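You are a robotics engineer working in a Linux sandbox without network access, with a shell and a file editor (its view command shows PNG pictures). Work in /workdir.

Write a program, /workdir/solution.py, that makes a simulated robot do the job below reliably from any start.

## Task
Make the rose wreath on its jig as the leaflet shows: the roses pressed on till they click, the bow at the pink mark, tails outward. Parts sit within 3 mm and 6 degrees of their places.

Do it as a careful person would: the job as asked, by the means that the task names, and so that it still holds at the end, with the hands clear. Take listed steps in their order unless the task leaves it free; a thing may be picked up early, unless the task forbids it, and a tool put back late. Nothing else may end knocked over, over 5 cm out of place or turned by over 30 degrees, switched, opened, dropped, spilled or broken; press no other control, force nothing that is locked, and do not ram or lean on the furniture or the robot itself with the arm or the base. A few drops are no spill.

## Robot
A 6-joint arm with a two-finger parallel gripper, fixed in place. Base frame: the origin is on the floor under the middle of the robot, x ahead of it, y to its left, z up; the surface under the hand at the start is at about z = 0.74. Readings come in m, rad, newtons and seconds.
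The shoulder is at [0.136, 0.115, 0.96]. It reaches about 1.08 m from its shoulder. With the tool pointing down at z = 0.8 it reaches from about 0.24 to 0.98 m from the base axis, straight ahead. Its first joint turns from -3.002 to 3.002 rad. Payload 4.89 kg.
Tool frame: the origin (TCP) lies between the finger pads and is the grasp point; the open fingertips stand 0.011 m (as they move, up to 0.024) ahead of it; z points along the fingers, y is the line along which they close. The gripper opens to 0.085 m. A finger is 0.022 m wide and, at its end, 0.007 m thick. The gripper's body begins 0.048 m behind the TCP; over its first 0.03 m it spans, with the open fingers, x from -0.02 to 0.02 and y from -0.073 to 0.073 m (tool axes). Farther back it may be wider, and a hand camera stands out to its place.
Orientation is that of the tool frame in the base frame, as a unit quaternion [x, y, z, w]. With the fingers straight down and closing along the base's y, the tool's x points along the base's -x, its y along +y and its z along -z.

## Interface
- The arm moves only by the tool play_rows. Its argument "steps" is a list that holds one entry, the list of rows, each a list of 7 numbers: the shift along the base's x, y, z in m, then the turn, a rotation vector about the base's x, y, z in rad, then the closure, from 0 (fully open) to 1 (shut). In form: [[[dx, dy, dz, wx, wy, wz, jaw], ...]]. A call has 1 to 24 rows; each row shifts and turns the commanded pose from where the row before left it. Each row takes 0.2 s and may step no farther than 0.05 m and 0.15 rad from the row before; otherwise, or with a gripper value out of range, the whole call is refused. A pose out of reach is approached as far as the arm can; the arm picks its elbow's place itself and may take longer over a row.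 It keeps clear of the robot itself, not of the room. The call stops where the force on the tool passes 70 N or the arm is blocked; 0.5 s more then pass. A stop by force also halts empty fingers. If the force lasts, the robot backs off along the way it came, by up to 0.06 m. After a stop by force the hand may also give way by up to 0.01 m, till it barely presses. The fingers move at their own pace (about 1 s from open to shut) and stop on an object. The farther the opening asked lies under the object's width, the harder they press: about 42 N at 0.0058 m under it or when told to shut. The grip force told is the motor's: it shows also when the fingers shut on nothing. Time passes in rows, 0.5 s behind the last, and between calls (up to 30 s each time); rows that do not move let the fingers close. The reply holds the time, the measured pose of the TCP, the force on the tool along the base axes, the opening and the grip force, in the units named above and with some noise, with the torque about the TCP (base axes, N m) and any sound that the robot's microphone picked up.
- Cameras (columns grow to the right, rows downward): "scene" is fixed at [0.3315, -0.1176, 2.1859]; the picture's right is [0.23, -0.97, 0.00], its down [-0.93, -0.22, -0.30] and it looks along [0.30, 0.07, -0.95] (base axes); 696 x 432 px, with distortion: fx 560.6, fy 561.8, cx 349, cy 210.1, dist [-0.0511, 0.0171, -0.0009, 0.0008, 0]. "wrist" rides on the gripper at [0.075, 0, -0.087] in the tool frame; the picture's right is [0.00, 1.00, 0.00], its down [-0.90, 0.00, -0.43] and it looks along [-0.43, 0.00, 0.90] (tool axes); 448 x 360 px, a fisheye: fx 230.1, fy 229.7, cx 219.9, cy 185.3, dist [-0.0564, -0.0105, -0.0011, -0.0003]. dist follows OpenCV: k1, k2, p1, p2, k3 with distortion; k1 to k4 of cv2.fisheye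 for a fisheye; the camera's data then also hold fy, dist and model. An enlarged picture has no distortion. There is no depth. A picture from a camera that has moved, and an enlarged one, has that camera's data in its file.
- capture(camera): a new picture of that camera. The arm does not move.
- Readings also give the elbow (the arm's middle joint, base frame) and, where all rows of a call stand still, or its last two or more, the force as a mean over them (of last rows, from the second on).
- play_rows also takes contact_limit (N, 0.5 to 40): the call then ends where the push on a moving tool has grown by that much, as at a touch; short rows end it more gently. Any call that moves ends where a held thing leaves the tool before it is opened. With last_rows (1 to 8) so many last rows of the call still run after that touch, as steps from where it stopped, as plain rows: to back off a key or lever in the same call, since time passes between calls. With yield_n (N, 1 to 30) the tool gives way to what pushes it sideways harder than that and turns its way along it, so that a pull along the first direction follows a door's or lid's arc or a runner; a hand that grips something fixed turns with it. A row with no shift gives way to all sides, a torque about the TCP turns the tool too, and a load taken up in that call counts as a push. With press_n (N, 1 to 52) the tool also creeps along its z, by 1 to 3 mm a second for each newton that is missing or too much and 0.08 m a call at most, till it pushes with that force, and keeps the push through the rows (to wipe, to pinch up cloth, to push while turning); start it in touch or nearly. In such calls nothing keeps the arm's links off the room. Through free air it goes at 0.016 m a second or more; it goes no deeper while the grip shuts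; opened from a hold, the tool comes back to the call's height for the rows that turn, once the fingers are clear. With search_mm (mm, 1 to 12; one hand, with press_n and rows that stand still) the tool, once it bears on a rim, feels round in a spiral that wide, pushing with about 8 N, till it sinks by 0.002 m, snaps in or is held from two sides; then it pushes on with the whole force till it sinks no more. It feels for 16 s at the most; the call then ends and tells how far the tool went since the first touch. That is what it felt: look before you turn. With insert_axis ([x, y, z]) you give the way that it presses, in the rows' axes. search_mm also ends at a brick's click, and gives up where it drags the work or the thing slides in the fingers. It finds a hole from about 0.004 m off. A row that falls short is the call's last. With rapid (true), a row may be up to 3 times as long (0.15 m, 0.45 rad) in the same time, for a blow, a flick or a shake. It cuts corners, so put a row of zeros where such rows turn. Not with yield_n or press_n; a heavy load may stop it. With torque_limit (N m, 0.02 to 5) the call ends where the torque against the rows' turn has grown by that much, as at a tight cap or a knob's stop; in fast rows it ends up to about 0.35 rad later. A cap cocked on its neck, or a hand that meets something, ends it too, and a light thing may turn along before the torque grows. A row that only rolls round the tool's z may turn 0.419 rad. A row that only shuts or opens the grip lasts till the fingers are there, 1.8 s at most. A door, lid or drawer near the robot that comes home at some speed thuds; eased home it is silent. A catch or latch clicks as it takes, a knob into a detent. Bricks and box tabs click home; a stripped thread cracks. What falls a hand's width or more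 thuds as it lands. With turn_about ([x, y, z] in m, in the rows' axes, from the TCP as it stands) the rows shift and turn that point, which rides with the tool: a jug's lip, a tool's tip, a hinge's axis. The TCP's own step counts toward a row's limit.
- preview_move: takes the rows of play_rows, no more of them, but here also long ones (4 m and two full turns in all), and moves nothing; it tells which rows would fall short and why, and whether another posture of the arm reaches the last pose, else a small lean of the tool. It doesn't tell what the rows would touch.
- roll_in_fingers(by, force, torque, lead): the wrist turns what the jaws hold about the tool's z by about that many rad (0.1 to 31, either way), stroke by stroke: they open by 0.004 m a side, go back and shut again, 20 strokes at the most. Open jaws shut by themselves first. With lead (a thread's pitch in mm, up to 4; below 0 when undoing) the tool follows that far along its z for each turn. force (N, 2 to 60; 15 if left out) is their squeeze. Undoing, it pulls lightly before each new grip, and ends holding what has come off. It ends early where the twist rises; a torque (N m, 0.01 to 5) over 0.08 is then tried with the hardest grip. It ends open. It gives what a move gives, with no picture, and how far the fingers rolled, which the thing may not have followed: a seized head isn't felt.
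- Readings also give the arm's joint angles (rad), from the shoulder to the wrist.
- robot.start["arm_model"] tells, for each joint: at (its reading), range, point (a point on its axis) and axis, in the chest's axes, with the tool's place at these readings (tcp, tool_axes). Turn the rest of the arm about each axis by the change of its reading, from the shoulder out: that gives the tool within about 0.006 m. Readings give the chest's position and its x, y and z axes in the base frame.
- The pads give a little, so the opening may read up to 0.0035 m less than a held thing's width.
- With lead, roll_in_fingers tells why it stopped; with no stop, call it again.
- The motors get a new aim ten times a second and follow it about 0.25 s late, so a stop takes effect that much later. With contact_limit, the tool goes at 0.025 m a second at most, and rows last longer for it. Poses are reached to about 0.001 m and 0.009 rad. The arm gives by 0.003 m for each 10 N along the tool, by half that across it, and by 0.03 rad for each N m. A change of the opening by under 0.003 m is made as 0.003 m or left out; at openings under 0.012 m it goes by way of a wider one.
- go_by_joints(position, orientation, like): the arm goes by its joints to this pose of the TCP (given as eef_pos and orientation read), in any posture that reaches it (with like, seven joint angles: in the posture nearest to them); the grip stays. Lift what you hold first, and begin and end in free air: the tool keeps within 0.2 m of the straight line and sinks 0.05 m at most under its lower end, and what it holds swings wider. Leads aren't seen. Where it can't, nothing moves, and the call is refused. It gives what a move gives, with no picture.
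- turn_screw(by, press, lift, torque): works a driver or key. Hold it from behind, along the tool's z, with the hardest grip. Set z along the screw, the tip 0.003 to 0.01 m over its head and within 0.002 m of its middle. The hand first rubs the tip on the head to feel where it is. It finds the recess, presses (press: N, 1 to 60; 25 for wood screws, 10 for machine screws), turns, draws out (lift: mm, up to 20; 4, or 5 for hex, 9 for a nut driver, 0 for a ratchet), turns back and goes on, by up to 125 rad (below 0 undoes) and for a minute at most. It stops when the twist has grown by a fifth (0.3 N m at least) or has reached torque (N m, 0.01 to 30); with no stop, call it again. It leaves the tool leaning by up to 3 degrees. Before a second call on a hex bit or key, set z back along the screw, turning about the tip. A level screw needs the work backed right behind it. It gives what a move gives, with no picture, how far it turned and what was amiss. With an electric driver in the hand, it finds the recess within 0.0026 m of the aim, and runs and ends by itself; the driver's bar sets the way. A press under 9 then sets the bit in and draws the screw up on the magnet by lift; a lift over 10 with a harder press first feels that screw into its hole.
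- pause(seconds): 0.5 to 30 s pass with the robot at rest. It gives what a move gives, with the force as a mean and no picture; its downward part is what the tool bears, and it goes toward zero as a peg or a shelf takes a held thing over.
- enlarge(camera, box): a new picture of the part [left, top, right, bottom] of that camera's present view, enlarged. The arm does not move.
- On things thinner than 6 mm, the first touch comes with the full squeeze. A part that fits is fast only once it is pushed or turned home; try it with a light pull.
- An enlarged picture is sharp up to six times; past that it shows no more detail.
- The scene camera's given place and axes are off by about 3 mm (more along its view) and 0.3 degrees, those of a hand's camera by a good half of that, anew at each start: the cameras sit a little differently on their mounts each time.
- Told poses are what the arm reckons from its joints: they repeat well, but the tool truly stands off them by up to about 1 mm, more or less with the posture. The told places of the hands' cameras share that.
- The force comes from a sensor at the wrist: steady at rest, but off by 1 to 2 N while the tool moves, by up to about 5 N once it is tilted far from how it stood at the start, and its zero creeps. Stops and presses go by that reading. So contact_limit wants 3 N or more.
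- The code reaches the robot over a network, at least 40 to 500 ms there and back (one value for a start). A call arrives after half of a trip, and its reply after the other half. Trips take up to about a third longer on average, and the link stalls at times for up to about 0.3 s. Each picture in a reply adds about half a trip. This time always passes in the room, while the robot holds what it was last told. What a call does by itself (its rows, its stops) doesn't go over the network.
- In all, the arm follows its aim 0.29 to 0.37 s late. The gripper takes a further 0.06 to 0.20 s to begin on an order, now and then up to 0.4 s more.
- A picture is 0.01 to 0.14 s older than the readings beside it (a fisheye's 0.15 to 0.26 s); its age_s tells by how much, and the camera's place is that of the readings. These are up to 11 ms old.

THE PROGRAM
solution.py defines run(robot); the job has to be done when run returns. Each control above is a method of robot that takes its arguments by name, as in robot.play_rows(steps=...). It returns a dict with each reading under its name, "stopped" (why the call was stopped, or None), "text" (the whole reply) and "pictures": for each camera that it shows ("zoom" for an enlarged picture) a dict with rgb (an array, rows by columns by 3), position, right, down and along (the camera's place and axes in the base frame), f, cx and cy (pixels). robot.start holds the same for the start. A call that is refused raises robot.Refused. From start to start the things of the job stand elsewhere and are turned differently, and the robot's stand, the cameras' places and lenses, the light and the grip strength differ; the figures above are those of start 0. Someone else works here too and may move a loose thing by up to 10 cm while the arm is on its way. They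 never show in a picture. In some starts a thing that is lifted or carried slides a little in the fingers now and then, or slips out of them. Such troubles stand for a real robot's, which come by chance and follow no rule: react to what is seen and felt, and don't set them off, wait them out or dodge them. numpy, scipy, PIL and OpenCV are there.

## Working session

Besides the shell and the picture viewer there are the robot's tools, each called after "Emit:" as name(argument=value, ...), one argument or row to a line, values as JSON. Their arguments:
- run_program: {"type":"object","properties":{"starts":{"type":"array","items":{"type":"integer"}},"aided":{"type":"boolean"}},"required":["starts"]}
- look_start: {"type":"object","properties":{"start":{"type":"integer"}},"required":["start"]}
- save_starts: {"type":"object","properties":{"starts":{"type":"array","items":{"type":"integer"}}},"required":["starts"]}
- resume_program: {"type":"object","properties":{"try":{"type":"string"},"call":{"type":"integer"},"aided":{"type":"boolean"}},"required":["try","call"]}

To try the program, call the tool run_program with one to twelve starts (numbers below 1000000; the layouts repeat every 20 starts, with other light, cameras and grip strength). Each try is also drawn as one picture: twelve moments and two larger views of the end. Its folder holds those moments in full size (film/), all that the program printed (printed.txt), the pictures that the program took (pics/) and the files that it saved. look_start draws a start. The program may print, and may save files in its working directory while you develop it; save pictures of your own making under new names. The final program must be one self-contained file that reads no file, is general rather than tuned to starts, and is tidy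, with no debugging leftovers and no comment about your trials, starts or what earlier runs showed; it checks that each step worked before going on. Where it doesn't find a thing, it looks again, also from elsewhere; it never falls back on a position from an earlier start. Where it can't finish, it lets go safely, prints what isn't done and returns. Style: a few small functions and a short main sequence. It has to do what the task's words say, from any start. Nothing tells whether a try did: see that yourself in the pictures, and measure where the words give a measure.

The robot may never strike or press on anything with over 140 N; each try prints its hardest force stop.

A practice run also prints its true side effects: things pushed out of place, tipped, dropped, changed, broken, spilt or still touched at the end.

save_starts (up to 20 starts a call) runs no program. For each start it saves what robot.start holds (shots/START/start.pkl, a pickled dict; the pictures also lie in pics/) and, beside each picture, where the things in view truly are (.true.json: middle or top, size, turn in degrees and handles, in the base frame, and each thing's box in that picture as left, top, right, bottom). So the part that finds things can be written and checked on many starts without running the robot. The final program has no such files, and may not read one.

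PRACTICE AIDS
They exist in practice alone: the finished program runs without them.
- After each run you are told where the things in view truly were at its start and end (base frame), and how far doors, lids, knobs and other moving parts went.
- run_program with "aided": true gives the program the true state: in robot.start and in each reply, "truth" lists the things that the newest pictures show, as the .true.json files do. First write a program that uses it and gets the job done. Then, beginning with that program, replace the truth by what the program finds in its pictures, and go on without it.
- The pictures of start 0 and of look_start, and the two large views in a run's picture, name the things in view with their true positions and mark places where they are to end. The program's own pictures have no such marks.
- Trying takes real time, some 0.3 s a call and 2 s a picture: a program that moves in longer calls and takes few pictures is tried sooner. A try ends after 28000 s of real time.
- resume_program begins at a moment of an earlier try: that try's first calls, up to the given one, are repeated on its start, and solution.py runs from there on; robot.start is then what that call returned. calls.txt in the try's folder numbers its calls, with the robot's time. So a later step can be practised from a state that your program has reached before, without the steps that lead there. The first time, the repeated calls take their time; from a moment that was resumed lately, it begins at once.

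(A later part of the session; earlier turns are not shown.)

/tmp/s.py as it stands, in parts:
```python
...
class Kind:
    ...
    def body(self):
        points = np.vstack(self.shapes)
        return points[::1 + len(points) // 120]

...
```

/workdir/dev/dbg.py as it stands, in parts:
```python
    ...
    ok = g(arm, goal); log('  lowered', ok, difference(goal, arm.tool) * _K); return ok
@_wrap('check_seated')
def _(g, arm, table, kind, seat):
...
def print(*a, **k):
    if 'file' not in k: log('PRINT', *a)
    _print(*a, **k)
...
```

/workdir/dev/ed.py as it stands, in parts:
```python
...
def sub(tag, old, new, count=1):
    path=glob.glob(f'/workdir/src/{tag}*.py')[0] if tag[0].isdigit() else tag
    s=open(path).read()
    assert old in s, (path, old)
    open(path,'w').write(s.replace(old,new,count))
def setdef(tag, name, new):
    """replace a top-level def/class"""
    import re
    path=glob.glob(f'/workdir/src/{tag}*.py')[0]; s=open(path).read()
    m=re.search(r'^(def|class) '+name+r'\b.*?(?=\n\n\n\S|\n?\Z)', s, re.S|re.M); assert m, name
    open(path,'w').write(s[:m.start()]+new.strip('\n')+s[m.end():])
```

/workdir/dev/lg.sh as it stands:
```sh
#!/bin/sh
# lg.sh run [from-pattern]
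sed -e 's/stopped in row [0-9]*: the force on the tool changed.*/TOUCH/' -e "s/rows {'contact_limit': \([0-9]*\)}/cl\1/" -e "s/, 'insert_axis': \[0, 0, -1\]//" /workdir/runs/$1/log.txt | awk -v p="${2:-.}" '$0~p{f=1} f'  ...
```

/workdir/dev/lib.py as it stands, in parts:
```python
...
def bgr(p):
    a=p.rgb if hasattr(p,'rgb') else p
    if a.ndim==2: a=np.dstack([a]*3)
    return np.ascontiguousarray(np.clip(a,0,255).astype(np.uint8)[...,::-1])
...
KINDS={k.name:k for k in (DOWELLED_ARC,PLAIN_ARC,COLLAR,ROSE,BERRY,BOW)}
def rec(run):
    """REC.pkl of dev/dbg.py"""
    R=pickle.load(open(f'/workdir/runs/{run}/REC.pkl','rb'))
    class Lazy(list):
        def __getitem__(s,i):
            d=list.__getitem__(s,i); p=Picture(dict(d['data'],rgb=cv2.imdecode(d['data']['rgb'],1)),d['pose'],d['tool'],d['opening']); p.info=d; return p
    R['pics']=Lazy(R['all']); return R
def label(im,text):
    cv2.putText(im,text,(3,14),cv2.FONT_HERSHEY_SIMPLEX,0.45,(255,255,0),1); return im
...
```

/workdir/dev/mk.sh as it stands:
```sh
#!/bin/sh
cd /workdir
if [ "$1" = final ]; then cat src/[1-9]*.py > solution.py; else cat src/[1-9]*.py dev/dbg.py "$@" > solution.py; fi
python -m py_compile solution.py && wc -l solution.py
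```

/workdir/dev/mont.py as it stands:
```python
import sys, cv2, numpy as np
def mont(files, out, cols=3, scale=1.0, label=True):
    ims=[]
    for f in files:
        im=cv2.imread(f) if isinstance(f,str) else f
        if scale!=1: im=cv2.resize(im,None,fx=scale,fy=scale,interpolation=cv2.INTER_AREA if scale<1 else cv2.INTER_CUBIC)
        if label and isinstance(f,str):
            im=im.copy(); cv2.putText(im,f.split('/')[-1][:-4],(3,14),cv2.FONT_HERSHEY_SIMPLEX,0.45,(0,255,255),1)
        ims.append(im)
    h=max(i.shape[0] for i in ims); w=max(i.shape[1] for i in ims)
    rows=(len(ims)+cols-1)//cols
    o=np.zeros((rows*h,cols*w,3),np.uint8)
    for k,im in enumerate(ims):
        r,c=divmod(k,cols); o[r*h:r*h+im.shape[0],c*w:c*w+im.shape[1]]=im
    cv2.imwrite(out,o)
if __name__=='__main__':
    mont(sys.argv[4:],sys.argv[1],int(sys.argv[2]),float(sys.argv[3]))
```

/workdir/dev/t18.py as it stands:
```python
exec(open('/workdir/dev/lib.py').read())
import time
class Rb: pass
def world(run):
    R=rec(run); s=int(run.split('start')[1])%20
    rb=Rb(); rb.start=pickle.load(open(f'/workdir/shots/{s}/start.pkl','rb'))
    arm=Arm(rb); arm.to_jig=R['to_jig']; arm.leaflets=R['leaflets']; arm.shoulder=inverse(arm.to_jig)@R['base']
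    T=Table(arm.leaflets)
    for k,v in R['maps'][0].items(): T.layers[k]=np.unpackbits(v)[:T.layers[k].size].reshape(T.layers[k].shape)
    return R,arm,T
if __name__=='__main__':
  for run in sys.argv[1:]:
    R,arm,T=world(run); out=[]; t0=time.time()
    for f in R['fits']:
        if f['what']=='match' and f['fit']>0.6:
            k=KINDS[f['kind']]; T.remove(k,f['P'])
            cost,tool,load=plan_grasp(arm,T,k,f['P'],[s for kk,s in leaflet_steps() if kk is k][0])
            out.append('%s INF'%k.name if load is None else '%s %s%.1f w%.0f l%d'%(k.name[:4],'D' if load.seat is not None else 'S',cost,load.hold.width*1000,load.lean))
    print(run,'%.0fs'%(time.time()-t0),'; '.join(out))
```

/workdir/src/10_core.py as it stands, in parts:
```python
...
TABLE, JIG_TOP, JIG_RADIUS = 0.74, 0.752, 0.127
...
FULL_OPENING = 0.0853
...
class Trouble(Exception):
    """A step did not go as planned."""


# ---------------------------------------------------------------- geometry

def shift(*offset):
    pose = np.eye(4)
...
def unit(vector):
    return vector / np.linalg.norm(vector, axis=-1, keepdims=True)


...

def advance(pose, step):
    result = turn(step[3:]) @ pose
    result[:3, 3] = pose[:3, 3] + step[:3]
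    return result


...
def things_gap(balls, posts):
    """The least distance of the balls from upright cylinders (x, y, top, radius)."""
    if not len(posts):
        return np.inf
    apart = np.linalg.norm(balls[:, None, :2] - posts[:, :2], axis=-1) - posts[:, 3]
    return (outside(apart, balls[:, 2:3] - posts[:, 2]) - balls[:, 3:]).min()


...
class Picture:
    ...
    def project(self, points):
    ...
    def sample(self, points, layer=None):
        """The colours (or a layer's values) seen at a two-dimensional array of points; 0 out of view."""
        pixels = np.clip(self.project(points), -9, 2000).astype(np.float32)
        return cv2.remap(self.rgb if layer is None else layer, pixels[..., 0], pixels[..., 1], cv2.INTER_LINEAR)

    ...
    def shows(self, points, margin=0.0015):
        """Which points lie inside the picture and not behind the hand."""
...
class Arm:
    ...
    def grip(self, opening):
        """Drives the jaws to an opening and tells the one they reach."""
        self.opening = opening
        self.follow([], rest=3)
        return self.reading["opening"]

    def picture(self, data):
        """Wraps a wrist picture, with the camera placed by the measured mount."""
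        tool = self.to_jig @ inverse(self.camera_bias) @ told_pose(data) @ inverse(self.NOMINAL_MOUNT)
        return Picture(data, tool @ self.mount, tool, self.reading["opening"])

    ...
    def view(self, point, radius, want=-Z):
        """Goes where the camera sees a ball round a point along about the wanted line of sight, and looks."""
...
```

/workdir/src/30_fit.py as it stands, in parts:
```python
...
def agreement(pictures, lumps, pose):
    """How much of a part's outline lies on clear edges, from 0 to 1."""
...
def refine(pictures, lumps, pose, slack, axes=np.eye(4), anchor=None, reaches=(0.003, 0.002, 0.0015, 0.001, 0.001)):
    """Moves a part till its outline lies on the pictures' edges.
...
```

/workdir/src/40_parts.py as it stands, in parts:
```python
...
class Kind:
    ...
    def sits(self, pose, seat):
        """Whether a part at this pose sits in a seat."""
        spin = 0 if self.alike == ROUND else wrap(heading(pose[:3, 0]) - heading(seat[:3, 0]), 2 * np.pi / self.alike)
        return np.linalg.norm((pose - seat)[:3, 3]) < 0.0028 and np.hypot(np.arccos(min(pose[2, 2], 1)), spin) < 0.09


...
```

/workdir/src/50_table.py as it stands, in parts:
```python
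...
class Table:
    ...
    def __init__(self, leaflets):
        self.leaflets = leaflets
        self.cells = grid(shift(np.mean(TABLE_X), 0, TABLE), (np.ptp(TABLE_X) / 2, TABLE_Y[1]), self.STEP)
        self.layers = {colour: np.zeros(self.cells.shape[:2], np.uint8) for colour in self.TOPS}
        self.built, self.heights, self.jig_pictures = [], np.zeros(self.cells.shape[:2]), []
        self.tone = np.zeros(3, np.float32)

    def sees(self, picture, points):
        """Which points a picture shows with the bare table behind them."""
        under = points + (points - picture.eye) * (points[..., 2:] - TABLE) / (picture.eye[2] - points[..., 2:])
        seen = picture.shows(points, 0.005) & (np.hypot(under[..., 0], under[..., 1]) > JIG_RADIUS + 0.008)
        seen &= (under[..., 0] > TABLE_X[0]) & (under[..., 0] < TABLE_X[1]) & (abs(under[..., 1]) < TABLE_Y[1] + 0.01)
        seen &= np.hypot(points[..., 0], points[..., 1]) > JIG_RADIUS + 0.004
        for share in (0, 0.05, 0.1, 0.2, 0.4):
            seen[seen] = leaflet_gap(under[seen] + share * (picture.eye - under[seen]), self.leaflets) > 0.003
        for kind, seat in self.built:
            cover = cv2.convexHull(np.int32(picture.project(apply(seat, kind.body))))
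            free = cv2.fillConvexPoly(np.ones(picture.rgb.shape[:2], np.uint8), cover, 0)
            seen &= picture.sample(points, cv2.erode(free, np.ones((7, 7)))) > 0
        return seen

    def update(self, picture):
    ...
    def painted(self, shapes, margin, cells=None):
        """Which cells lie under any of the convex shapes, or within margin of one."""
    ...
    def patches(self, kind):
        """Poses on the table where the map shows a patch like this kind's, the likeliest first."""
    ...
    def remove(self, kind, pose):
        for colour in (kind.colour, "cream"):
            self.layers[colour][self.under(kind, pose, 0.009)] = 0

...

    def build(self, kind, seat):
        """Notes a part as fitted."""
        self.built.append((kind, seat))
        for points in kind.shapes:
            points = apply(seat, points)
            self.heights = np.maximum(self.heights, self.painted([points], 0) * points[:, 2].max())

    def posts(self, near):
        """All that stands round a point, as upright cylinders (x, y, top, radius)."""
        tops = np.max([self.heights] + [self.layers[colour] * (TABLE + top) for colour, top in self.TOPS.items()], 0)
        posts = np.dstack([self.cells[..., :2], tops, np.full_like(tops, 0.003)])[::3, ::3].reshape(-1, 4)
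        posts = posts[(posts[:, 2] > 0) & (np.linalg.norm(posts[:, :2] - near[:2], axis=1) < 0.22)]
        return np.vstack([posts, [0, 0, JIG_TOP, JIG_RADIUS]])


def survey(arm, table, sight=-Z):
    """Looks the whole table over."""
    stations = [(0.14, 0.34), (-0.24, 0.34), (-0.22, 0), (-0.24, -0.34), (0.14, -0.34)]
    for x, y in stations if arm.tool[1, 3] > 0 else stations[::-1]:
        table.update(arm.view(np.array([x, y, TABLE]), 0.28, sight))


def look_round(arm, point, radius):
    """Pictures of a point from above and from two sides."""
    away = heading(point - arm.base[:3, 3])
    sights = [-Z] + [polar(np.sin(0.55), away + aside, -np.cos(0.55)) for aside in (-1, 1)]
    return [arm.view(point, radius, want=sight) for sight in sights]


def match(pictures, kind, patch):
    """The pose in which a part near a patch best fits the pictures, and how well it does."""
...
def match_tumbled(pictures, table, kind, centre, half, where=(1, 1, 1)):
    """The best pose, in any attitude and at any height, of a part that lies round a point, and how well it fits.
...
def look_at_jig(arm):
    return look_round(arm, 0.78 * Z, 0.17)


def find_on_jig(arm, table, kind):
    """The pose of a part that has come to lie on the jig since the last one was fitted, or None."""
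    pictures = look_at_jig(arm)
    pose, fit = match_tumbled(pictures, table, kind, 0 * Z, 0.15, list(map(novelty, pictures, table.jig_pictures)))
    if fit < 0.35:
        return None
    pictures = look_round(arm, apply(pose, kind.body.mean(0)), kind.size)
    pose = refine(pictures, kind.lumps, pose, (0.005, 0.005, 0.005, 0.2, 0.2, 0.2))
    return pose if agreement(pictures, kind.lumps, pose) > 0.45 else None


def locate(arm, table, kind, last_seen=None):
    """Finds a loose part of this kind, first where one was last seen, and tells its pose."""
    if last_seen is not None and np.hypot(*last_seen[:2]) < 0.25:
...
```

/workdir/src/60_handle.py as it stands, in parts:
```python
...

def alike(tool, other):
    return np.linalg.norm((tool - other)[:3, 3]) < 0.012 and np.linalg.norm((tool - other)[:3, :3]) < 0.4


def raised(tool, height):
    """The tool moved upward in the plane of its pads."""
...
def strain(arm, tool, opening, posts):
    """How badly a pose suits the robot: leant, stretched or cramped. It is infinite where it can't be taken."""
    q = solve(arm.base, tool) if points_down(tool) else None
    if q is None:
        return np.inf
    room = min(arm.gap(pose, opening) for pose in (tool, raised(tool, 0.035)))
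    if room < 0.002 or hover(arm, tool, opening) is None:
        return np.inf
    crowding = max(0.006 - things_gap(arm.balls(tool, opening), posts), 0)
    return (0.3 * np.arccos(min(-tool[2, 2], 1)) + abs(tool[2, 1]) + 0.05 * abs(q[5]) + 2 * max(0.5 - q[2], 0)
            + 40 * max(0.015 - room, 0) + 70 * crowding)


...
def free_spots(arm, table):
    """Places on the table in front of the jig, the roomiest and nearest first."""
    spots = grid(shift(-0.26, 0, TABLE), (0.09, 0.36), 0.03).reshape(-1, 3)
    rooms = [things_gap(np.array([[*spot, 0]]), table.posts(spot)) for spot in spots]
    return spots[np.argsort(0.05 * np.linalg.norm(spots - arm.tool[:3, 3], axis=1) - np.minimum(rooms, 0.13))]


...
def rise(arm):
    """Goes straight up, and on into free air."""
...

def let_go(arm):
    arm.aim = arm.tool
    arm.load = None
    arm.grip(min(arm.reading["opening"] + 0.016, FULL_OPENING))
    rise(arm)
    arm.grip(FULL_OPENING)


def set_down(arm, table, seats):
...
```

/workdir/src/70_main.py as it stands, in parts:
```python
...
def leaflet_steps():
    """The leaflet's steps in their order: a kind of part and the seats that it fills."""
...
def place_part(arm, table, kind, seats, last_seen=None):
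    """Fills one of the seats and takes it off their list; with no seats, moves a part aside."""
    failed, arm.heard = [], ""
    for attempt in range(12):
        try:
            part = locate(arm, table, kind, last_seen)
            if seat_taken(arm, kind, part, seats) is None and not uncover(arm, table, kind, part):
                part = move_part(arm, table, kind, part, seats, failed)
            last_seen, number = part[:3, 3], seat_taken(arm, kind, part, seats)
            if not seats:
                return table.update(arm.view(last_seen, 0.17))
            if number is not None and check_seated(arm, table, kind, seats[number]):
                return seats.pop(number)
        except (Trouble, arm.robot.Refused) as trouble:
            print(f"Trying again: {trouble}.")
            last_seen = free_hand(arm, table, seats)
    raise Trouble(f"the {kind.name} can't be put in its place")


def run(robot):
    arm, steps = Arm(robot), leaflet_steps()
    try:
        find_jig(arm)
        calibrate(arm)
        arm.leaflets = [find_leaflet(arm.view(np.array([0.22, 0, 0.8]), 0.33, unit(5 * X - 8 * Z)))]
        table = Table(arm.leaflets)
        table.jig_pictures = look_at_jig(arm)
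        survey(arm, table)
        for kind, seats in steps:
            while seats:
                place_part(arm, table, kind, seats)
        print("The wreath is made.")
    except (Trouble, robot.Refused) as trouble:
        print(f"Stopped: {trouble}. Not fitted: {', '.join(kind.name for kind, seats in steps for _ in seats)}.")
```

```bash
cd /workdir; W=200 dev/lg.sh 014_start7 | grep -n "pop" ; W=200 dev/lg.sh 014_start7 | grep -B32 -A14 "pop" | head -80
```

```text
276: 954 t2014    rows {} z 835.8 F [-1.   1.8 -0.9] o 85.1 heard: pop
 836 t1778 pick rose direct w49 l0 lean 63 q [-9. 55. 72. 67. 69. 12.]
 842 t1788    cl6 z 767.1 F [-1.8  2.1  1.2] o 66.9 
 846 t1798   load o 49.6 fit 0.83 -> 0.95 [-1.5  0.2  0.1  0.1 -4.1  0.1]
 846 t1798      true in hand [ 0.   0.4 15.3] yaw 87.0 tilt 60 tool yaw 57
 848 t1802   load o 49.6 fit 0.88 -> 0.95 [ 0.5 -0.  -0.  -0.2 -0.5 -0.1]
 848 t1802      true in hand [ 0.3  0.3 15.2] yaw 170.0 tilt 2 tool yaw 120
 851 t1807    cl6 z 823.2 F [-0.2  0.6  1.9] o 49.6 TOUCH
 851 t1811   lowered True [ 0.7 -0.4  0.6 -0.1 -0.6 -0.1]
 852 t1811    rows {'press_n': 25} z 821.8 F [-3.   1.3 24.7] o 49.6 heard: snap
 862 t1834 SEATED rose fit 0.67 [ 1.7 -0.4 -0.1 -0.4 -0.1 -0.1]
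 870 t1848 match rose (107.3 479.8 747.6) yaw 35 tilt 66 fit 0.32
 870 t1848 tumbled  rose False fit 0.00 ('true', array([ 63.8,  62.4, 807. ]), 'tilt', 0)
 878 t1861 match rose (-77.6 483.6 747.4) yaw 107 tilt 64 fit 0.33
 878 t1861 tumbled  rose False fit 0.00 ('true', array([-61.2,  63.4, 807. ]), 'tilt', 0)
 888 t1885 survey
 896 t1900 match rose (131.7 474.6 747.6) yaw 85 tilt 66 fit 0.32
 896 t1900 tumbled  rose False fit 0.00 ('true', array([ 63.8,  62.4, 807. ]), 'tilt', 0)
 904 t1913 match rose (-76.5 484.2 747.2) yaw 111 tilt 64 fit 0.33
 904 t1913 tumbled  rose False fit 0.00 ('true', array([-61.2,  63.4, 807. ]), 'tilt', 0)
 912 t1932 match rose (-86.1 -228.3 750.2) yaw 37 tilt 62 fit 0.83
 912 t1932 plan cost 0.39
 912 t1932 pick rose direct w49 l0 lean 62 q [-22.  66.  53.  77. 141. -40.]
 921 t1945    cl6 z 768.6 F [-2.4  2.5  2.8] o 67.2 
 925 t1954   load o 48.4 fit 0.79 -> 0.96 [ 0.7  0.2 -0.3  0.4 -1.3 -0. ]
 925 t1954      true in hand [-0.1  0.3 14.2] yaw 152.0 tilt 59 tool yaw 130
 928 t1963 DROPPED rose [ 81.7 -34.1 881.5]
 928 t1963 PRINT Trying again: dropped on purpose.
 937 t1980 tumbled JIG rose (-1.1 -46.8 759.6) yaw 14 tilt 58 fit 0.53 ('true', array([-16.2, -34.6, 773. ]), 'tilt', 59)
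 943 t1997 plan cost 2.21
 943 t1997 pick rose direct w49 l0 lean 59 q [-14.  54. 112. 222. 112.  39.]
 952 t2011    cl6 z 803.0 F [-1.6  4.5 -0.5] o 69.7 TOUCH
 952 t2013 PRINT Trying again: the fingers can't get round the rose.
 954 t2014    rows {} z 835.8 F [-1.   1.8 -0.9] o 85.1 heard: pop
 962 t2034 tumbled JIG rose (-2.0 -45.2 764.1) yaw 14 tilt 61 fit 0.53 ('true', array([-14.2, -32.6, 773. ]), 'tilt', 60)
 968 t2052 plan cost 2.53
 968 t2052 pick rose STAGE w49 l-45 lean 27 q [-12.  44.  89. 138. 117.  14.]
 975 t2062    cl6 z 791.5 F [-0.9  1.2  1.3] o 67.2 
 979 t2071   load o 49.6 fit 0.87 -> 0.93 [-0.3  0.5  0.1  0.1 -0.1  0.5]
 979 t2071      true in hand [ 1.1  0.7 20.4] yaw -104.0 tilt 60 tool yaw 59
 982 t2080    cl4 z 775.7 F [-1.1  1.9  1.9] o 49.6 TOUCH
 994 t2106 match rose (-229.0 -120.1 739.6) yaw 12 tilt 1 fit 0.93
 994 t2106 plan cost 0.02
 994 t2106 pick rose direct w49 l0 lean 1 q [-40.  26. 121. 147.  90.   8.]
1000 t2115    cl6 z 776.4 F [0.2 1.1 1.3] o 66.9 
1004 t2125   load o 49.6 fit 0.95 -> 0.95 [ 0.1  0.2 -0.1 -0.   0.4 -0. ]
1004 t2125      true in hand [ 1.   0.9 15.5] yaw -112.0 tilt 0 tool yaw 42
1006 t2128   load o 49.6 fit 0.92 -> 0.94 [ 0.5  0.  -0.2 -0.1  0.1  0. ]
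```

View /workdir/start0/pics/000_scene.png

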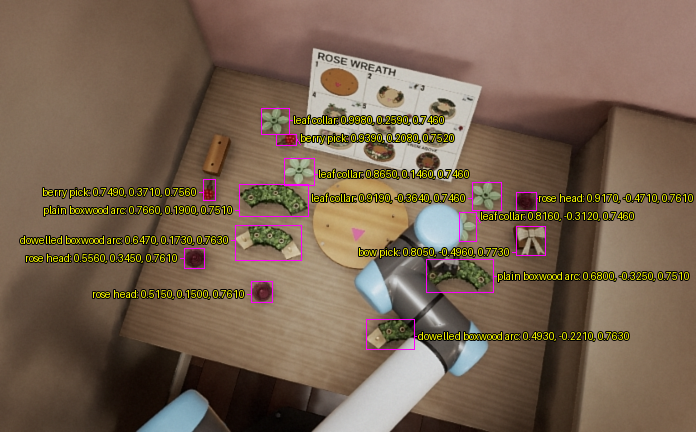

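```bash
cd /workdir && cat dev/lib.py | head -80; cat > /tmp/v.py <<'E'
exec(open('/workdir/dev/lib.py').read())
R=rec('014_start7'); ims=[]
for f in R['fits']:
    if f['what']=='match' and f['n'] in (870,878): ims.append(bgr(R['pics'][f['pics'][0]-1])); ims.append(bgr(R['pics'][f['pics'][0]]))
R=rec('014_start14')
F=[f for f in R['fits'] if f['what']=='match' and 140<f['n']<200]
for f in F: print(f['n'],f['kind'],f['P'][:3,3].round(3),round(f['fit'],2))
f=min(F,key=lambda f:np.linalg.norm(f['P'][:2,3]-[-0.27,0.21]))
ims+= [bgr(R['pics'][i]) for i in [f['pics'][0]-1]+f['pics']]
ims=[cv2.resize(i,(400,400)) for i in ims]
cv2.imwrite('/tmp/a.png',np.vstack([np.hstack(ims[:4]),np.hstack(ims[4:8])]))
E
python /tmp/v.py
```

```text
import glob,pickle,sys,json
sys.path.insert(0,'/workdir/dev')
from mont import mont
for _f in sorted(glob.glob('/workdir/src/[1-8]*.py')): exec(compile(open(_f).read(),_f,'exec'))
np.set_printoptions(suppress=True,linewidth=200,precision=4)
def recs(run):
    R=pickle.load(open(glob.glob(f'/workdir/runs/{run}/REC.pkl')[0],'rb'))
    for k,v in R.items():
        if isinstance(v,list) and v and isinstance(v[0],dict) and 'data' in v[0]:
            out=[]
            for d in v:
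                p=Picture(dict(d['data'],rgb=cv2.imdecode(d['data']['rgb'],1)),d['pose']); p.tool=d['tool']; p.info=d; out.append(p)
            R[k]=out
    return R
def bgr(p):
    a=p.rgb if hasattr(p,'rgb') else p
    if a.ndim==2: a=np.dstack([a]*3)
    return np.ascontiguousarray(np.clip(a,0,255).astype(np.uint8)[...,::-1])
def dots(im,uv,col=(0,255,255),r=1):
    for u in np.reshape(uv,(-1,2)): cv2.circle(im,(int(round(u[0]*16)),int(round(u[1]*16))),r*16,col,-1,cv2.LINE_AA,4)
    return im

def calib(run):
    """recs with the mount calibration applied"""
    import os
    R=recs(run)
    m,j=fit_mount(R['mark']); J=inverse(j)
    for k,v in R.items():
        if isinstance(v,list) and v and isinstance(v[0],Picture):
            out=[]
            for p in v:
                q=Picture(p.data,J@p.pose@m); q.tool=J@p.tool; q.info=dict(p.info)
                if 'centre' in q.info: q.info['centre']=apply(J,q.info['centre'])
                out.append(q)
            R[k]=out
    R['to_jig']=J@R['to_jig']; R['mount']=m
    for t in R['truth']: t['c']=apply(R['to_jig'],t['centre']); t['a']=np.radians(t['yaw'])+heading(R['to_jig'][:3,0])
    return R
S7=(2,4,5,6,9,10,15,17,18,19)
def load7():
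    D=pickle.load(open('/tmp/D7.pkl','rb'))
    for R in D.values():
        for k,v in R.items():
            if isinstance(v,list) and isinstance(v[0],dict) and 'pose' in v[0]:
                out=[]
                for d in v:
                    p=Picture(d['data'],d['pose']); p.tool=d['tool']; p.info=d['info']; p.opening=FULL_OPENING; out.append(p)
                R[k]=out
    return D
def draw(p,lumps,pose,gain=None,col=(0,255,255)):
    a=p.rgb*(gain or min(3,130/np.median(p.rgb[...,0])))
    im=bgr(a); pl=outline(p,lumps,pose)[0]
    for u in p.project(pl):
        x,y=int(round(u[0])),int(round(u[1]))
        if 0<=x<im.shape[1] and 0<=y<im.shape[0]: im[y,x]=col; im[y,max(x-1,0)]=col
    return im

KINDS={k.name:k for k in (DOWELLED_ARC,PLAIN_ARC,COLLAR,ROSE,BERRY,BOW)}
def rec(run):
    """REC.pkl of dev/dbg.py"""
    R=pickle.load(open(f'/workdir/runs/{run}/REC.pkl','rb'))
    class Lazy(list):
        def __getitem__(s,i):
            d=list.__getitem__(s,i); p=Picture(dict(d['data'],rgb=cv2.imdecode(d['data']['rgb'],1)),d['pose'],d['tool'],d['opening']); p.info=d; return p
    R['pics']=Lazy(R['all']); return R
def label(im,text):
    cv2.putText(im,text,(3,14),cv2.FONT_HERSHEY_SIMPLEX,0.45,(255,255,0),1); return im
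def showfits(R,sel,out='/tmp/a.png',cols=4,scale=1.0,k=0):
    ims=[]
    for f in R['fits']:
        if sel(f):
            p=R['pics'][f['pics'][k]]; L=KINDS[f['kind']].lumps; im=draw(p,L,f['P'])
            if 'before' in f: dots(im,p.project(outline(p,L,f['before'],0.003)[0]),(255,0,255),0)
            ims.append(label(im,'%d %s %.2f'%(f['n'],f['what'],f['fit'])))
    if out: mont(ims,out,cols,scale)
    return ims
143 dowelled arc [-0.242 -0.08   0.74 ] 0.63
151 dowelled arc [-0.084  0.22   0.74 ] 0.51
157 dowelled arc [-0.035  0.268  0.741] 0.62
165 dowelled arc [-0.242 -0.08   0.74 ] 0.64
171 dowelled arc [-0.175 -0.092  0.74 ] 0.65
179 dowelled arc [-0.175 -0.092  0.741] 0.64
185 dowelled arc [-0.242 -0.08   0.74 ] 0.64
193 dowelled arc [-0.035  0.268  0.741] 0.62
199 dowelled arc [-0.084  0.22   0.739] 0.51
```

View /tmp/a.png

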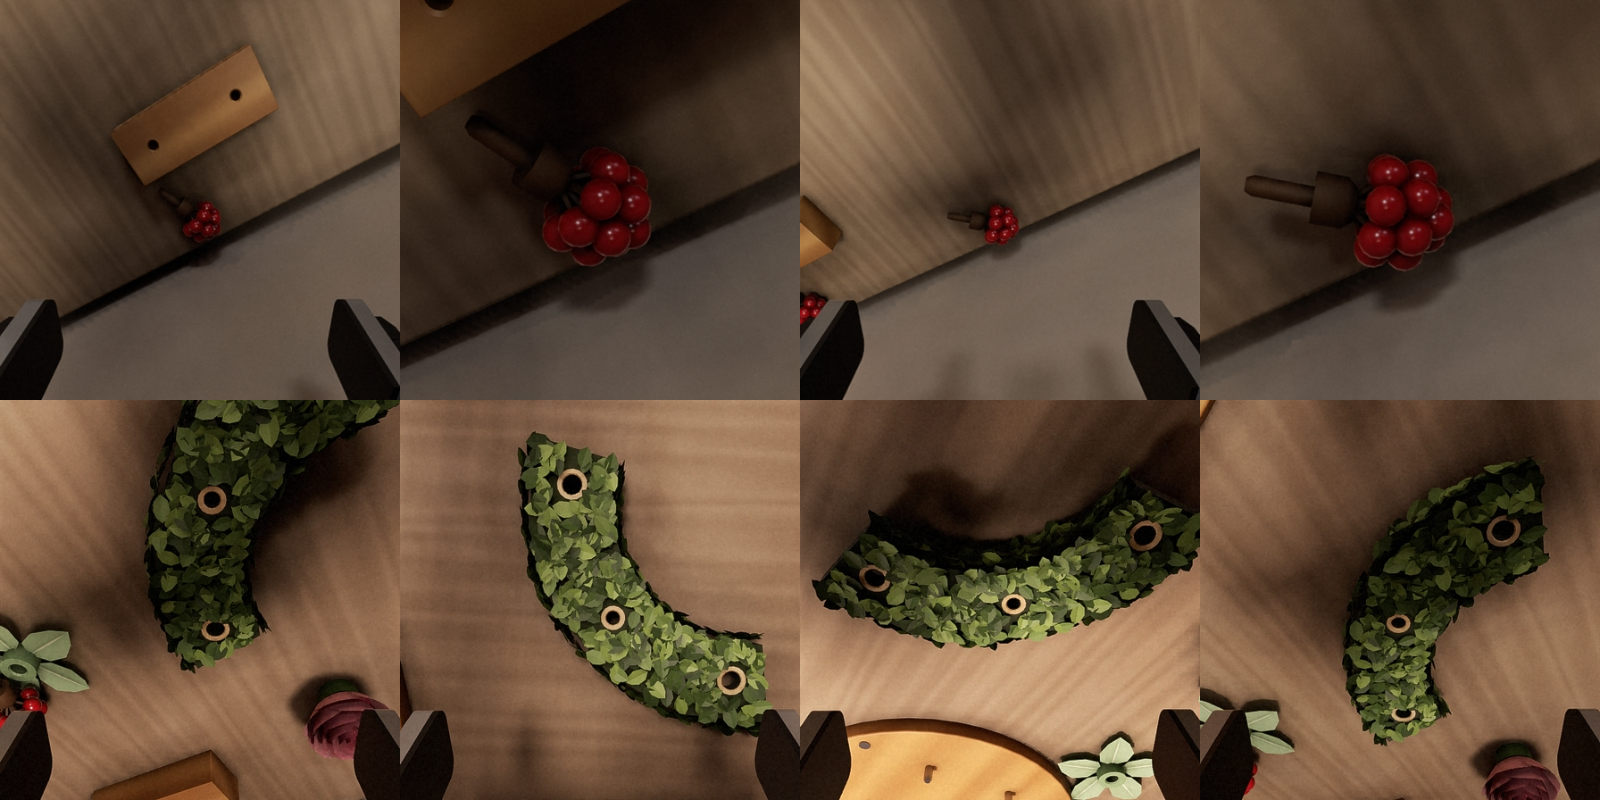

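```bash
cd /workdir && cat > /tmp/v.py <<'E'
exec(open('/workdir/dev/lib.py').read())
R=rec('014_start14'); ims=[]
for i,d in enumerate(R['all']):
    if 120<d['n']<260 and d['radius']>0.15:
        p=R['pics'][i]; pt=np.array([[[-0.27,0.21,0.756]]])
        if p.shows(pt).all() : 
            u=p.project(pt)[0,0].astype(int); im=bgr(p); r=int(0.13/np.linalg.norm(pt-p.eye)*p.focal[0])
            im=cv2.copyMakeBorder(im,r,r,r,r,0)[u[1]:u[1]+2*r,u[0]:u[0]+2*r]; ims.append(label(cv2.resize(im,(400,400)),str(d['n'])))
print(len(ims))
cv2.imwrite('/tmp/a.png',np.hstack(ims[:4]))
E
python /tmp/v.py;  W=200 dev/lg.sh 014_start14 | sed -n 1,32p
```

```text
3
  32 t  64 survey
  41 t  85 match dowelled arc (-191.3 -232.3 739.7) yaw -94 tilt 1 fit 0.99
  41 t  85 plan cost 0.28
  41 t  85 pick dowelled arc direct w39 l0 lean 1 q [-93.  38.  98. 136.  89. -44.]
  47 t  93    cl6 z 766.8 F [-0.1 -0.7  0.1] o 57.2 
  51 t 102   load o 39.2 fit 0.94 -> 0.95 [ 0.2  0.1 -0.4  0.  -0.1 -0.1]
  51 t 102      true in hand [ 0.4 14.4  5.1] yaw -139.0 tilt 0 tool yaw 42
  54 t 109 DROPPED dowelled arc [-13.3 -92.6 842.6]
  54 t 109 PRINT Trying again: dropped on purpose.
  63 t 126 tumbled JIG dowelled arc (-46.4 -66.6 760.4) yaw -72 tilt 15 fit 0.87 ('true', array([-53. , -47.6, 780. ]), 'tilt', 10)
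  69 t 142 plan cost 0.47
  69 t 142 pick dowelled arc direct w39 l0 lean 9 q [-71.  41.  92. 139.  96. -44.]
  73 t 146    cl6 z 789.6 F [ 0.4 -0.8 -0.3] o 56.9 
  77 t 156   load o 39.2 fit 0.96 -> 0.96 [ 0.   0.3 -0.1  0.2  0.2 -0.2]
  77 t 156      true in hand [ 0.5 14.4  8.1] yaw -116.0 tilt 10 tool yaw 64
  79 t 159   load o 39.2 fit 0.96 -> 0.96 [ 0.3 -0.3 -0.3 -0.2 -0.1 -0.1]
  79 t 159      true in hand [ 1.  14.2  7.3] yaw -135.0 tilt 0 tool yaw 45
  84 t 166    cl6 z 781.9 F [ 0.3  0.  -0.6] o 39.2 TOUCH
  84 t 170   lowered True [ 0.1 -0.3  0.8  0.4 -0.1  0.1]
  94 t 190 SEATED dowelled arc fit 0.81 [ 0.8  0.2 -0.4 -0.  -0.1  0.1]
 102 t 207 match dowelled arc (-84.2 220.0 739.4) yaw -64 tilt 1 fit 0.50
 102 t 207 tumbled  dowelled arc (-58.1 240.0 739.6) yaw -44 tilt 3 fit 0.48 ('true', array([-271. ,  434.5,  763. ]), 'tilt', 0)
 108 t 224 match dowelled arc (-35.5 267.6 740.6) yaw -27 tilt 2 fit 0.62
 108 t 224 tumbled  dowelled arc (-42.7 259.3 739.1) yaw -35 tilt 7 fit 0.21 ('true', array([-271. ,  434.5,  763. ]), 'tilt', 0)
 116 t 244 match dowelled arc (-263.4 447.9 740.4) yaw 59 tilt 1 fit 1.00
 116 t 244 plan cost 0.28
 116 t 244 pick dowelled arc direct w39 l0 lean 1 q [-25.  29. 117. 147.  89.  50.]
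 125 t 258    cl6 z 767.7 F [ 0.7  0.2 -0.5] o 57.2 
 129 t 267   load o 39.2 fit 0.93 -> 0.92 [ 0.2  0.4 -0.2  0.3  0.  -0.1]
 129 t 267      true in hand [ -0.8 -15.    4.9] yaw 14.0 tilt 0 tool yaw 15
 132 t 273    rows {} z 842.6 F [ 0.2 -0.5 -0.5] o 85.3 heard: thud
 132 t 275 DROPPED dowelled arc [-246.8   39.8  843.2]
```

View /tmp/a.png

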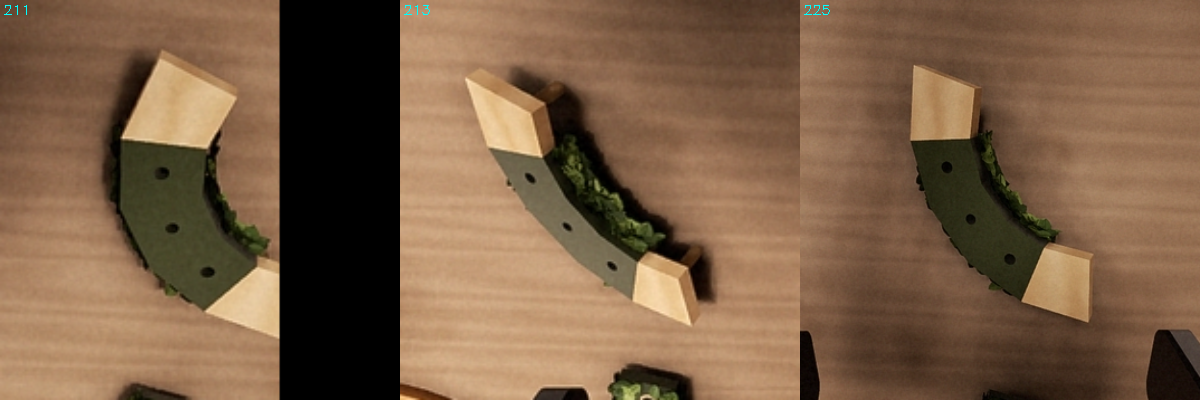

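```bash
cd /workdir && cat dev/ed.py && cat > /tmp/e.py <<'E'
exec(open('/workdir/dev/ed.py').read())
sub('60',"+ 40 * max(0.015 - room, 0) + 70 * crowding)","+ 40 * max(0.015 - room, 0) + 70 * crowding + 150 * max(crowding - 0.008, 0))")
setdef('60','let_go','''def let_go(arm):
    """Opens the jaws, at first no wider than needed, and leaves upward."""
    arm.aim, arm.load = arm.tool, None
    if not arm.opening:
        arm.grip(min(arm.reading["opening"] + 0.016, FULL_OPENING))
    rise(arm)
    arm.grip(FULL_OPENING)
''')
setdef('60','check_seated','''def is_seated(arm, kind, seat, overview):
    """Tells from an overview, or else from a closer look, whether a part sits in a seat."""
    def shown(pictures):
        pose = refine(pictures, kind.lumps, seat, (0.002, 0.002, 0.002, 0.02, 0.02, 0.05))
        return agreement(pictures, kind.lumps, pose) > 0.45 and kind.sits(pose, seat)

    return shown(overview) or shown(look_round(arm, apply(seat, 0.015 * Z), kind.size))


def check_seated(arm, table, kind, seat):
    """Looks whether a part sits in a seat, and if so notes it as fitted."""
    overview = look_at_jig(arm)
    if not is_seated(arm, kind, seat, overview):
        return False
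    table.built.append((kind, seat))
    table.jig_pictures, arm.headroom = overview, max(arm.headroom, apply(seat, kind.body)[:, 2].max() + 0.01)
    return True
''')
# table
sub('50','''        for kind, seat in self.built:
            cover = cv2.convexHull(np.int32(picture.project(apply(seat, kind.body))))
            free = cv2.fillConvexPoly(np.ones(picture.rgb.shape[:2], np.uint8), cover, 0)
            seen &= picture.sample(points, cv2.erode(free, np.ones((7, 7)))) > 0
        return seen
''','''        return seen & (picture.sample(points, self.unbuilt(picture, self.layers)) > 0)

    def unbuilt(self, picture, colours):
        """Which pixels of a picture are clear of the fitted parts of these colours."""
        clear = np.ones(picture.rgb.shape[:2], np.uint8)
        for kind, seat in self.built:
            if kind.colour in colours:
                cv2.fillConvexPoly(clear, cv2.convexHull(np.int32(picture.project(apply(seat, kind.body)))), 0)
        return cv2.erode(clear, np.ones((7, 7)))
''')
sub('50',"self.built, self.heights, self.jig_pictures = [], np.zeros(self.cells.shape[:2]), []","self.built, self.jig_pictures = [], []")
sub('50','''    def build(self, kind, seat):
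        """Notes a part as fitted."""
        self.built.append((kind, seat))
        for points in kind.shapes:
            points = apply(seat, points)
            self.heights = np.maximum(self.heights, self.painted([points], 0) * points[:, 2].max())

''','')
sub('50','''        tops = np.max([self.heights] + [self.layers[colour] * (TABLE + top) for colour, top in self.TOPS.items()], 0)
''','''        tops = np.max([self.layers[colour] * (TABLE + top) for colour, top in self.TOPS.items()], 0)
        for points in (apply(seat, points) for kind, seat in self.built for points in kind.shapes):
            tops = np.maximum(tops, self.painted([points], 0) * points[:, 2].max())
''')
setdef('50','find_on_jig','''def find_on_jig(arm, table, kind):
    """The pose of a loose part that lies on the jig, or None. It is sought first where the picture has changed."""
    overview = look_at_jig(arm)
    changed = list(map(novelty, overview, table.jig_pictures))
    for where in (changed, [table.unbuilt(picture, [kind.colour]) for picture in overview]):
        pose, fit = match_tumbled(overview, table, kind, 0 * Z, 0.15, where)
        if fit > 0.35 and not any(np.linalg.norm((pose - seat)[:3, 3]) < 0.005 for _, seat in table.built):
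            pictures = look_round(arm, apply(pose, kind.body.mean(0)), kind.size)
            pose = refine(pictures, kind.lumps, pose, (0.005, 0.005, 0.005, 0.2, 0.2, 0.2))
            if agreement(pictures, kind.lumps, pose) > (0.45 if where is changed else kind.sure):
                return pose
    return None
''')
setdef('50','locate','''def identify(arm, table, kind, patch):
    """The pose of the part that makes a patch on the map, or None if it isn't of this kind."""
    pictures = look_round(arm, apply(patch, 0.02 * Z), kind.size)
    pose, fit = match(pictures, kind, patch)
    if fit < 0.7:
        tumbled = match_tumbled(pictures, table, kind, patch[:3, 3], 0.03)
        pose, fit = tumbled if tumbled[1] > fit + 0.1 else (pose, fit)
    return pose if fit > kind.sure else None


def find_on_table(arm, table, kind, last_seen):
    """The pose of a loose part that lies on the table, or None. It is sought first where one was last seen."""
    places, tried = [patch[:3, 3] for patch in table.patches(kind)], []
    for place in places if last_seen is None else [last_seen] + places:
        table.update(arm.view(np.r_[place[:2], TABLE], 0.17))
        nearby = [patch for patch in table.patches(kind) if np.linalg.norm(patch[:2, 3] - place[:2]) < 0.13]
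        for patch in sorted(nearby[:3], key=lambda patch: np.linalg.norm(patch[:2, 3] - place[:2]))[:2]:
            if not any(alike(patch, other) for other in tried):
                tried.append(patch)
                pose = identify(arm, table, kind, patch)
                if pose is not None:
                    table.remove(kind, pose)
                    return pose
    return None


def locate(arm, table, kind, last_seen=None):
    """Finds a loose part of this kind, if need be with new looks at the whole table, and tells its pose."""
    pose = find_on_jig(arm, table, kind) if last_seen is not None and np.hypot(*last_seen[:2]) < 0.25 else None
    for sight in (None, unit(X - 3 * Z), unit(Y - 3 * Z), unit(-X - 2 * Y - 6 * Z)):
        if pose is None and sight is not None:
            survey(arm, table, sight)
        pose = find_on_table(arm, table, kind, last_seen) if pose is None else pose
        pose = find_on_jig(arm, table, kind) if pose is None else pose
        if pose is not None:
            return pose
    raise Hopeless(f"no {kind.name} is in sight")
''')
sub('60','''def alike(tool, other):
    return np.linalg.norm((tool - other)[:3, 3]) < 0.012 and np.linalg.norm((tool - other)[:3, :3]) < 0.4


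''','')
sub('10','''def advance(pose, step):''','''def alike(pose, other):
    return np.linalg.norm((pose - other)[:3, 3]) < 0.012 and np.linalg.norm((pose - other)[:3, :3]) < 0.4


def advance(pose, step):''')
sub('10','''    """A step did not go as planned."""
''','''    """A step did not go as planned."""


class Hopeless(Exception):
    """Trying again would not help."""
''')
sub('70','''    raise Trouble(f"the {kind.name} can't be put in its place")
''','''    raise Hopeless(f"the {kind.name} can't be put in its place")


def reopen_seats(arm, table, steps):
    """Puts back on their lists the seats of those uppermost parts that no longer sit in them."""
    for kind, seats in steps:
        for number, (fitted, seat) in reversed(list(enumerate(table.built))):
            if fitted is kind and kind.colour != "green" and not is_seated(arm, kind, seat, table.jig_pictures):
                print(f"A {kind.name} has come off.")
                seats.append(table.built.pop(number)[1])


def make_wreath(arm, table, steps):
    """Fills the seats, always one of the earliest step that has any left."""
    for _ in range(24):
        kind, seats = next(((kind, seats) for kind, seats in steps if seats), (None, None))
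        if not seats:
            return
        place_part(arm, table, kind, seats)
        reopen_seats(arm, table, steps)
    raise Hopeless("the parts don't stay in their places")
''')
sub('70','''        for kind, seats in steps:
            while seats:
                place_part(arm, table, kind, seats)
''','''        make_wreath(arm, table, steps)
''')
sub('70',"except (Trouble, robot.Refused) as trouble:\n        print(f\"Stopped","except (Trouble, Hopeless, robot.Refused) as trouble:\n        print(f\"Stopped")
E
python /tmp/e.py && grep -n "heights\|\.build(" src/*.py dev/dbg.py dev/drop.py dev/t18.py
```

```text
import glob
def sub(tag, old, new, count=1):
    path=glob.glob(f'/workdir/src/{tag}*.py')[0] if tag[0].isdigit() else tag
    s=open(path).read()
    assert old in s, (path, old)
    open(path,'w').write(s.replace(old,new,count))
def setdef(tag, name, new):
    """replace a top-level def/class"""
    import re
    path=glob.glob(f'/workdir/src/{tag}*.py')[0]; s=open(path).read()
    m=re.search(r'^(def|class) '+name+r'\b.*?(?=\n\n\n\S|\n?\Z)', s, re.S|re.M); assert m, name
    open(path,'w').write(s[:m.start()]+new.strip('\n')+s[m.end():])
```

```bash
cd /workdir && cat > /tmp/e.py <<'E'
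exec(open('/workdir/dev/ed.py').read())
sub('50','''    def posts(self, near):
        """All that stands round a point''','''    def posts(self, near, radius=0.22):
        """All that stands round a point''')
sub('50',"axis=1) < 0.22)]","axis=1) < radius)]")
sub('60','''    rooms = [things_gap(np.array([[*spot, 0]]), table.posts(spot)) for spot in spots]
''','''    posts = table.posts(spots.mean(0), 0.6)
    rooms = [things_gap(np.array([[*spot, 0]]), posts) for spot in spots]
''')
E
python /tmp/e.py; cat > /tmp/v.py <<'E'
exec(open('/workdir/dev/lib.py').read())
import time
for run in ('011_start5','011_start6','014_start7'):
    R=rec(run); built=[]; last=None
    steps=leaflet_steps()
    for f in R['fits']:
        if f['what']!='seat': continue
        K=KINDS[f['kind']]; seats=[s for k,ss in steps if k is K for s in ss]; seat=min(seats,key=lambda s:np.linalg.norm((s-f['P'])[:3,3]))
        pics=[R['pics'][i] for i in f['pics']]
        if pics[0].info['radius']<0.15 or K.colour=='green': continue
        built.append((K,seat)); out=[]
        for k,s in built:
            P=refine(pics,k.lumps,s,(0.002,0.002,0.002,0.02,0.02,0.05)); out.append('%s %.2f%s'%(k.name[:3],agreement(pics,k.lumps,P),'' if k.sits(P,s) else '!'))
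        print(run,f['n'],' '.join(out))
E
python /tmp/v.py
```

```text
011_start5 417 ros 0.75
011_start5 454 ros 0.75 ros 0.71
011_start5 488 ros 0.75 ros 0.71 ros 0.74
011_start5 524 ros 0.75 ros 0.71 ros 0.74 ros 0.70
011_start5 585 ros 0.74 ros 0.71 ros 0.73 ros 0.70 ber 0.67
011_start5 654 ros 0.74 ros 0.71 ros 0.73 ros 0.70 ber 0.67 ber 0.65
011_start5 710 ros 0.74 ros 0.71 ros 0.73 ros 0.70 ber 0.67 ber 0.65 bow 0.73
011_start6 378 ros 0.72
011_start6 413 ros 0.71 ros 0.71
011_start6 450 ros 0.68 ros 0.71 ros 0.66
011_start6 581 ros 0.70 ros 0.71 ros 0.68 ros 0.69
011_start6 616 ros 0.71 ros 0.72 ros 0.68 ros 0.69 ber 0.65
011_start6 674 ros 0.71 ros 0.72 ros 0.68 ros 0.69 ber 0.65 ber 0.61
011_start6 776 ros 0.70 ros 0.71 ros 0.67 ros 0.68 ber 0.63 ber 0.62 bow 0.66
014_start7 676 ros 0.73
014_start7 739 ros 0.73 ros 0.73
014_start7 862 ros 0.73 ros 0.73 ros 0.67
014_start7 1024 ros 0.12! ros 0.74 ros 0.68 ros 0.68
014_start7 1151 ros 0.09 ros 0.74 ros 0.69 ros 0.68 ber 0.65
014_start7 1261 ros 0.10! ros 0.74 ros 0.68 ros 0.69 ber 0.65 ber 0.63
014_start7 1377 ros 0.10! ros 0.73 ros 0.68 ros 0.69 ber 0.66 ber 0.63 bow 0.73
```

```bash
cd /workdir; dev/mk.sh; python -m pyflakes solution.py 2>/dev/null | head
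```

```text
1564 solution.py
```

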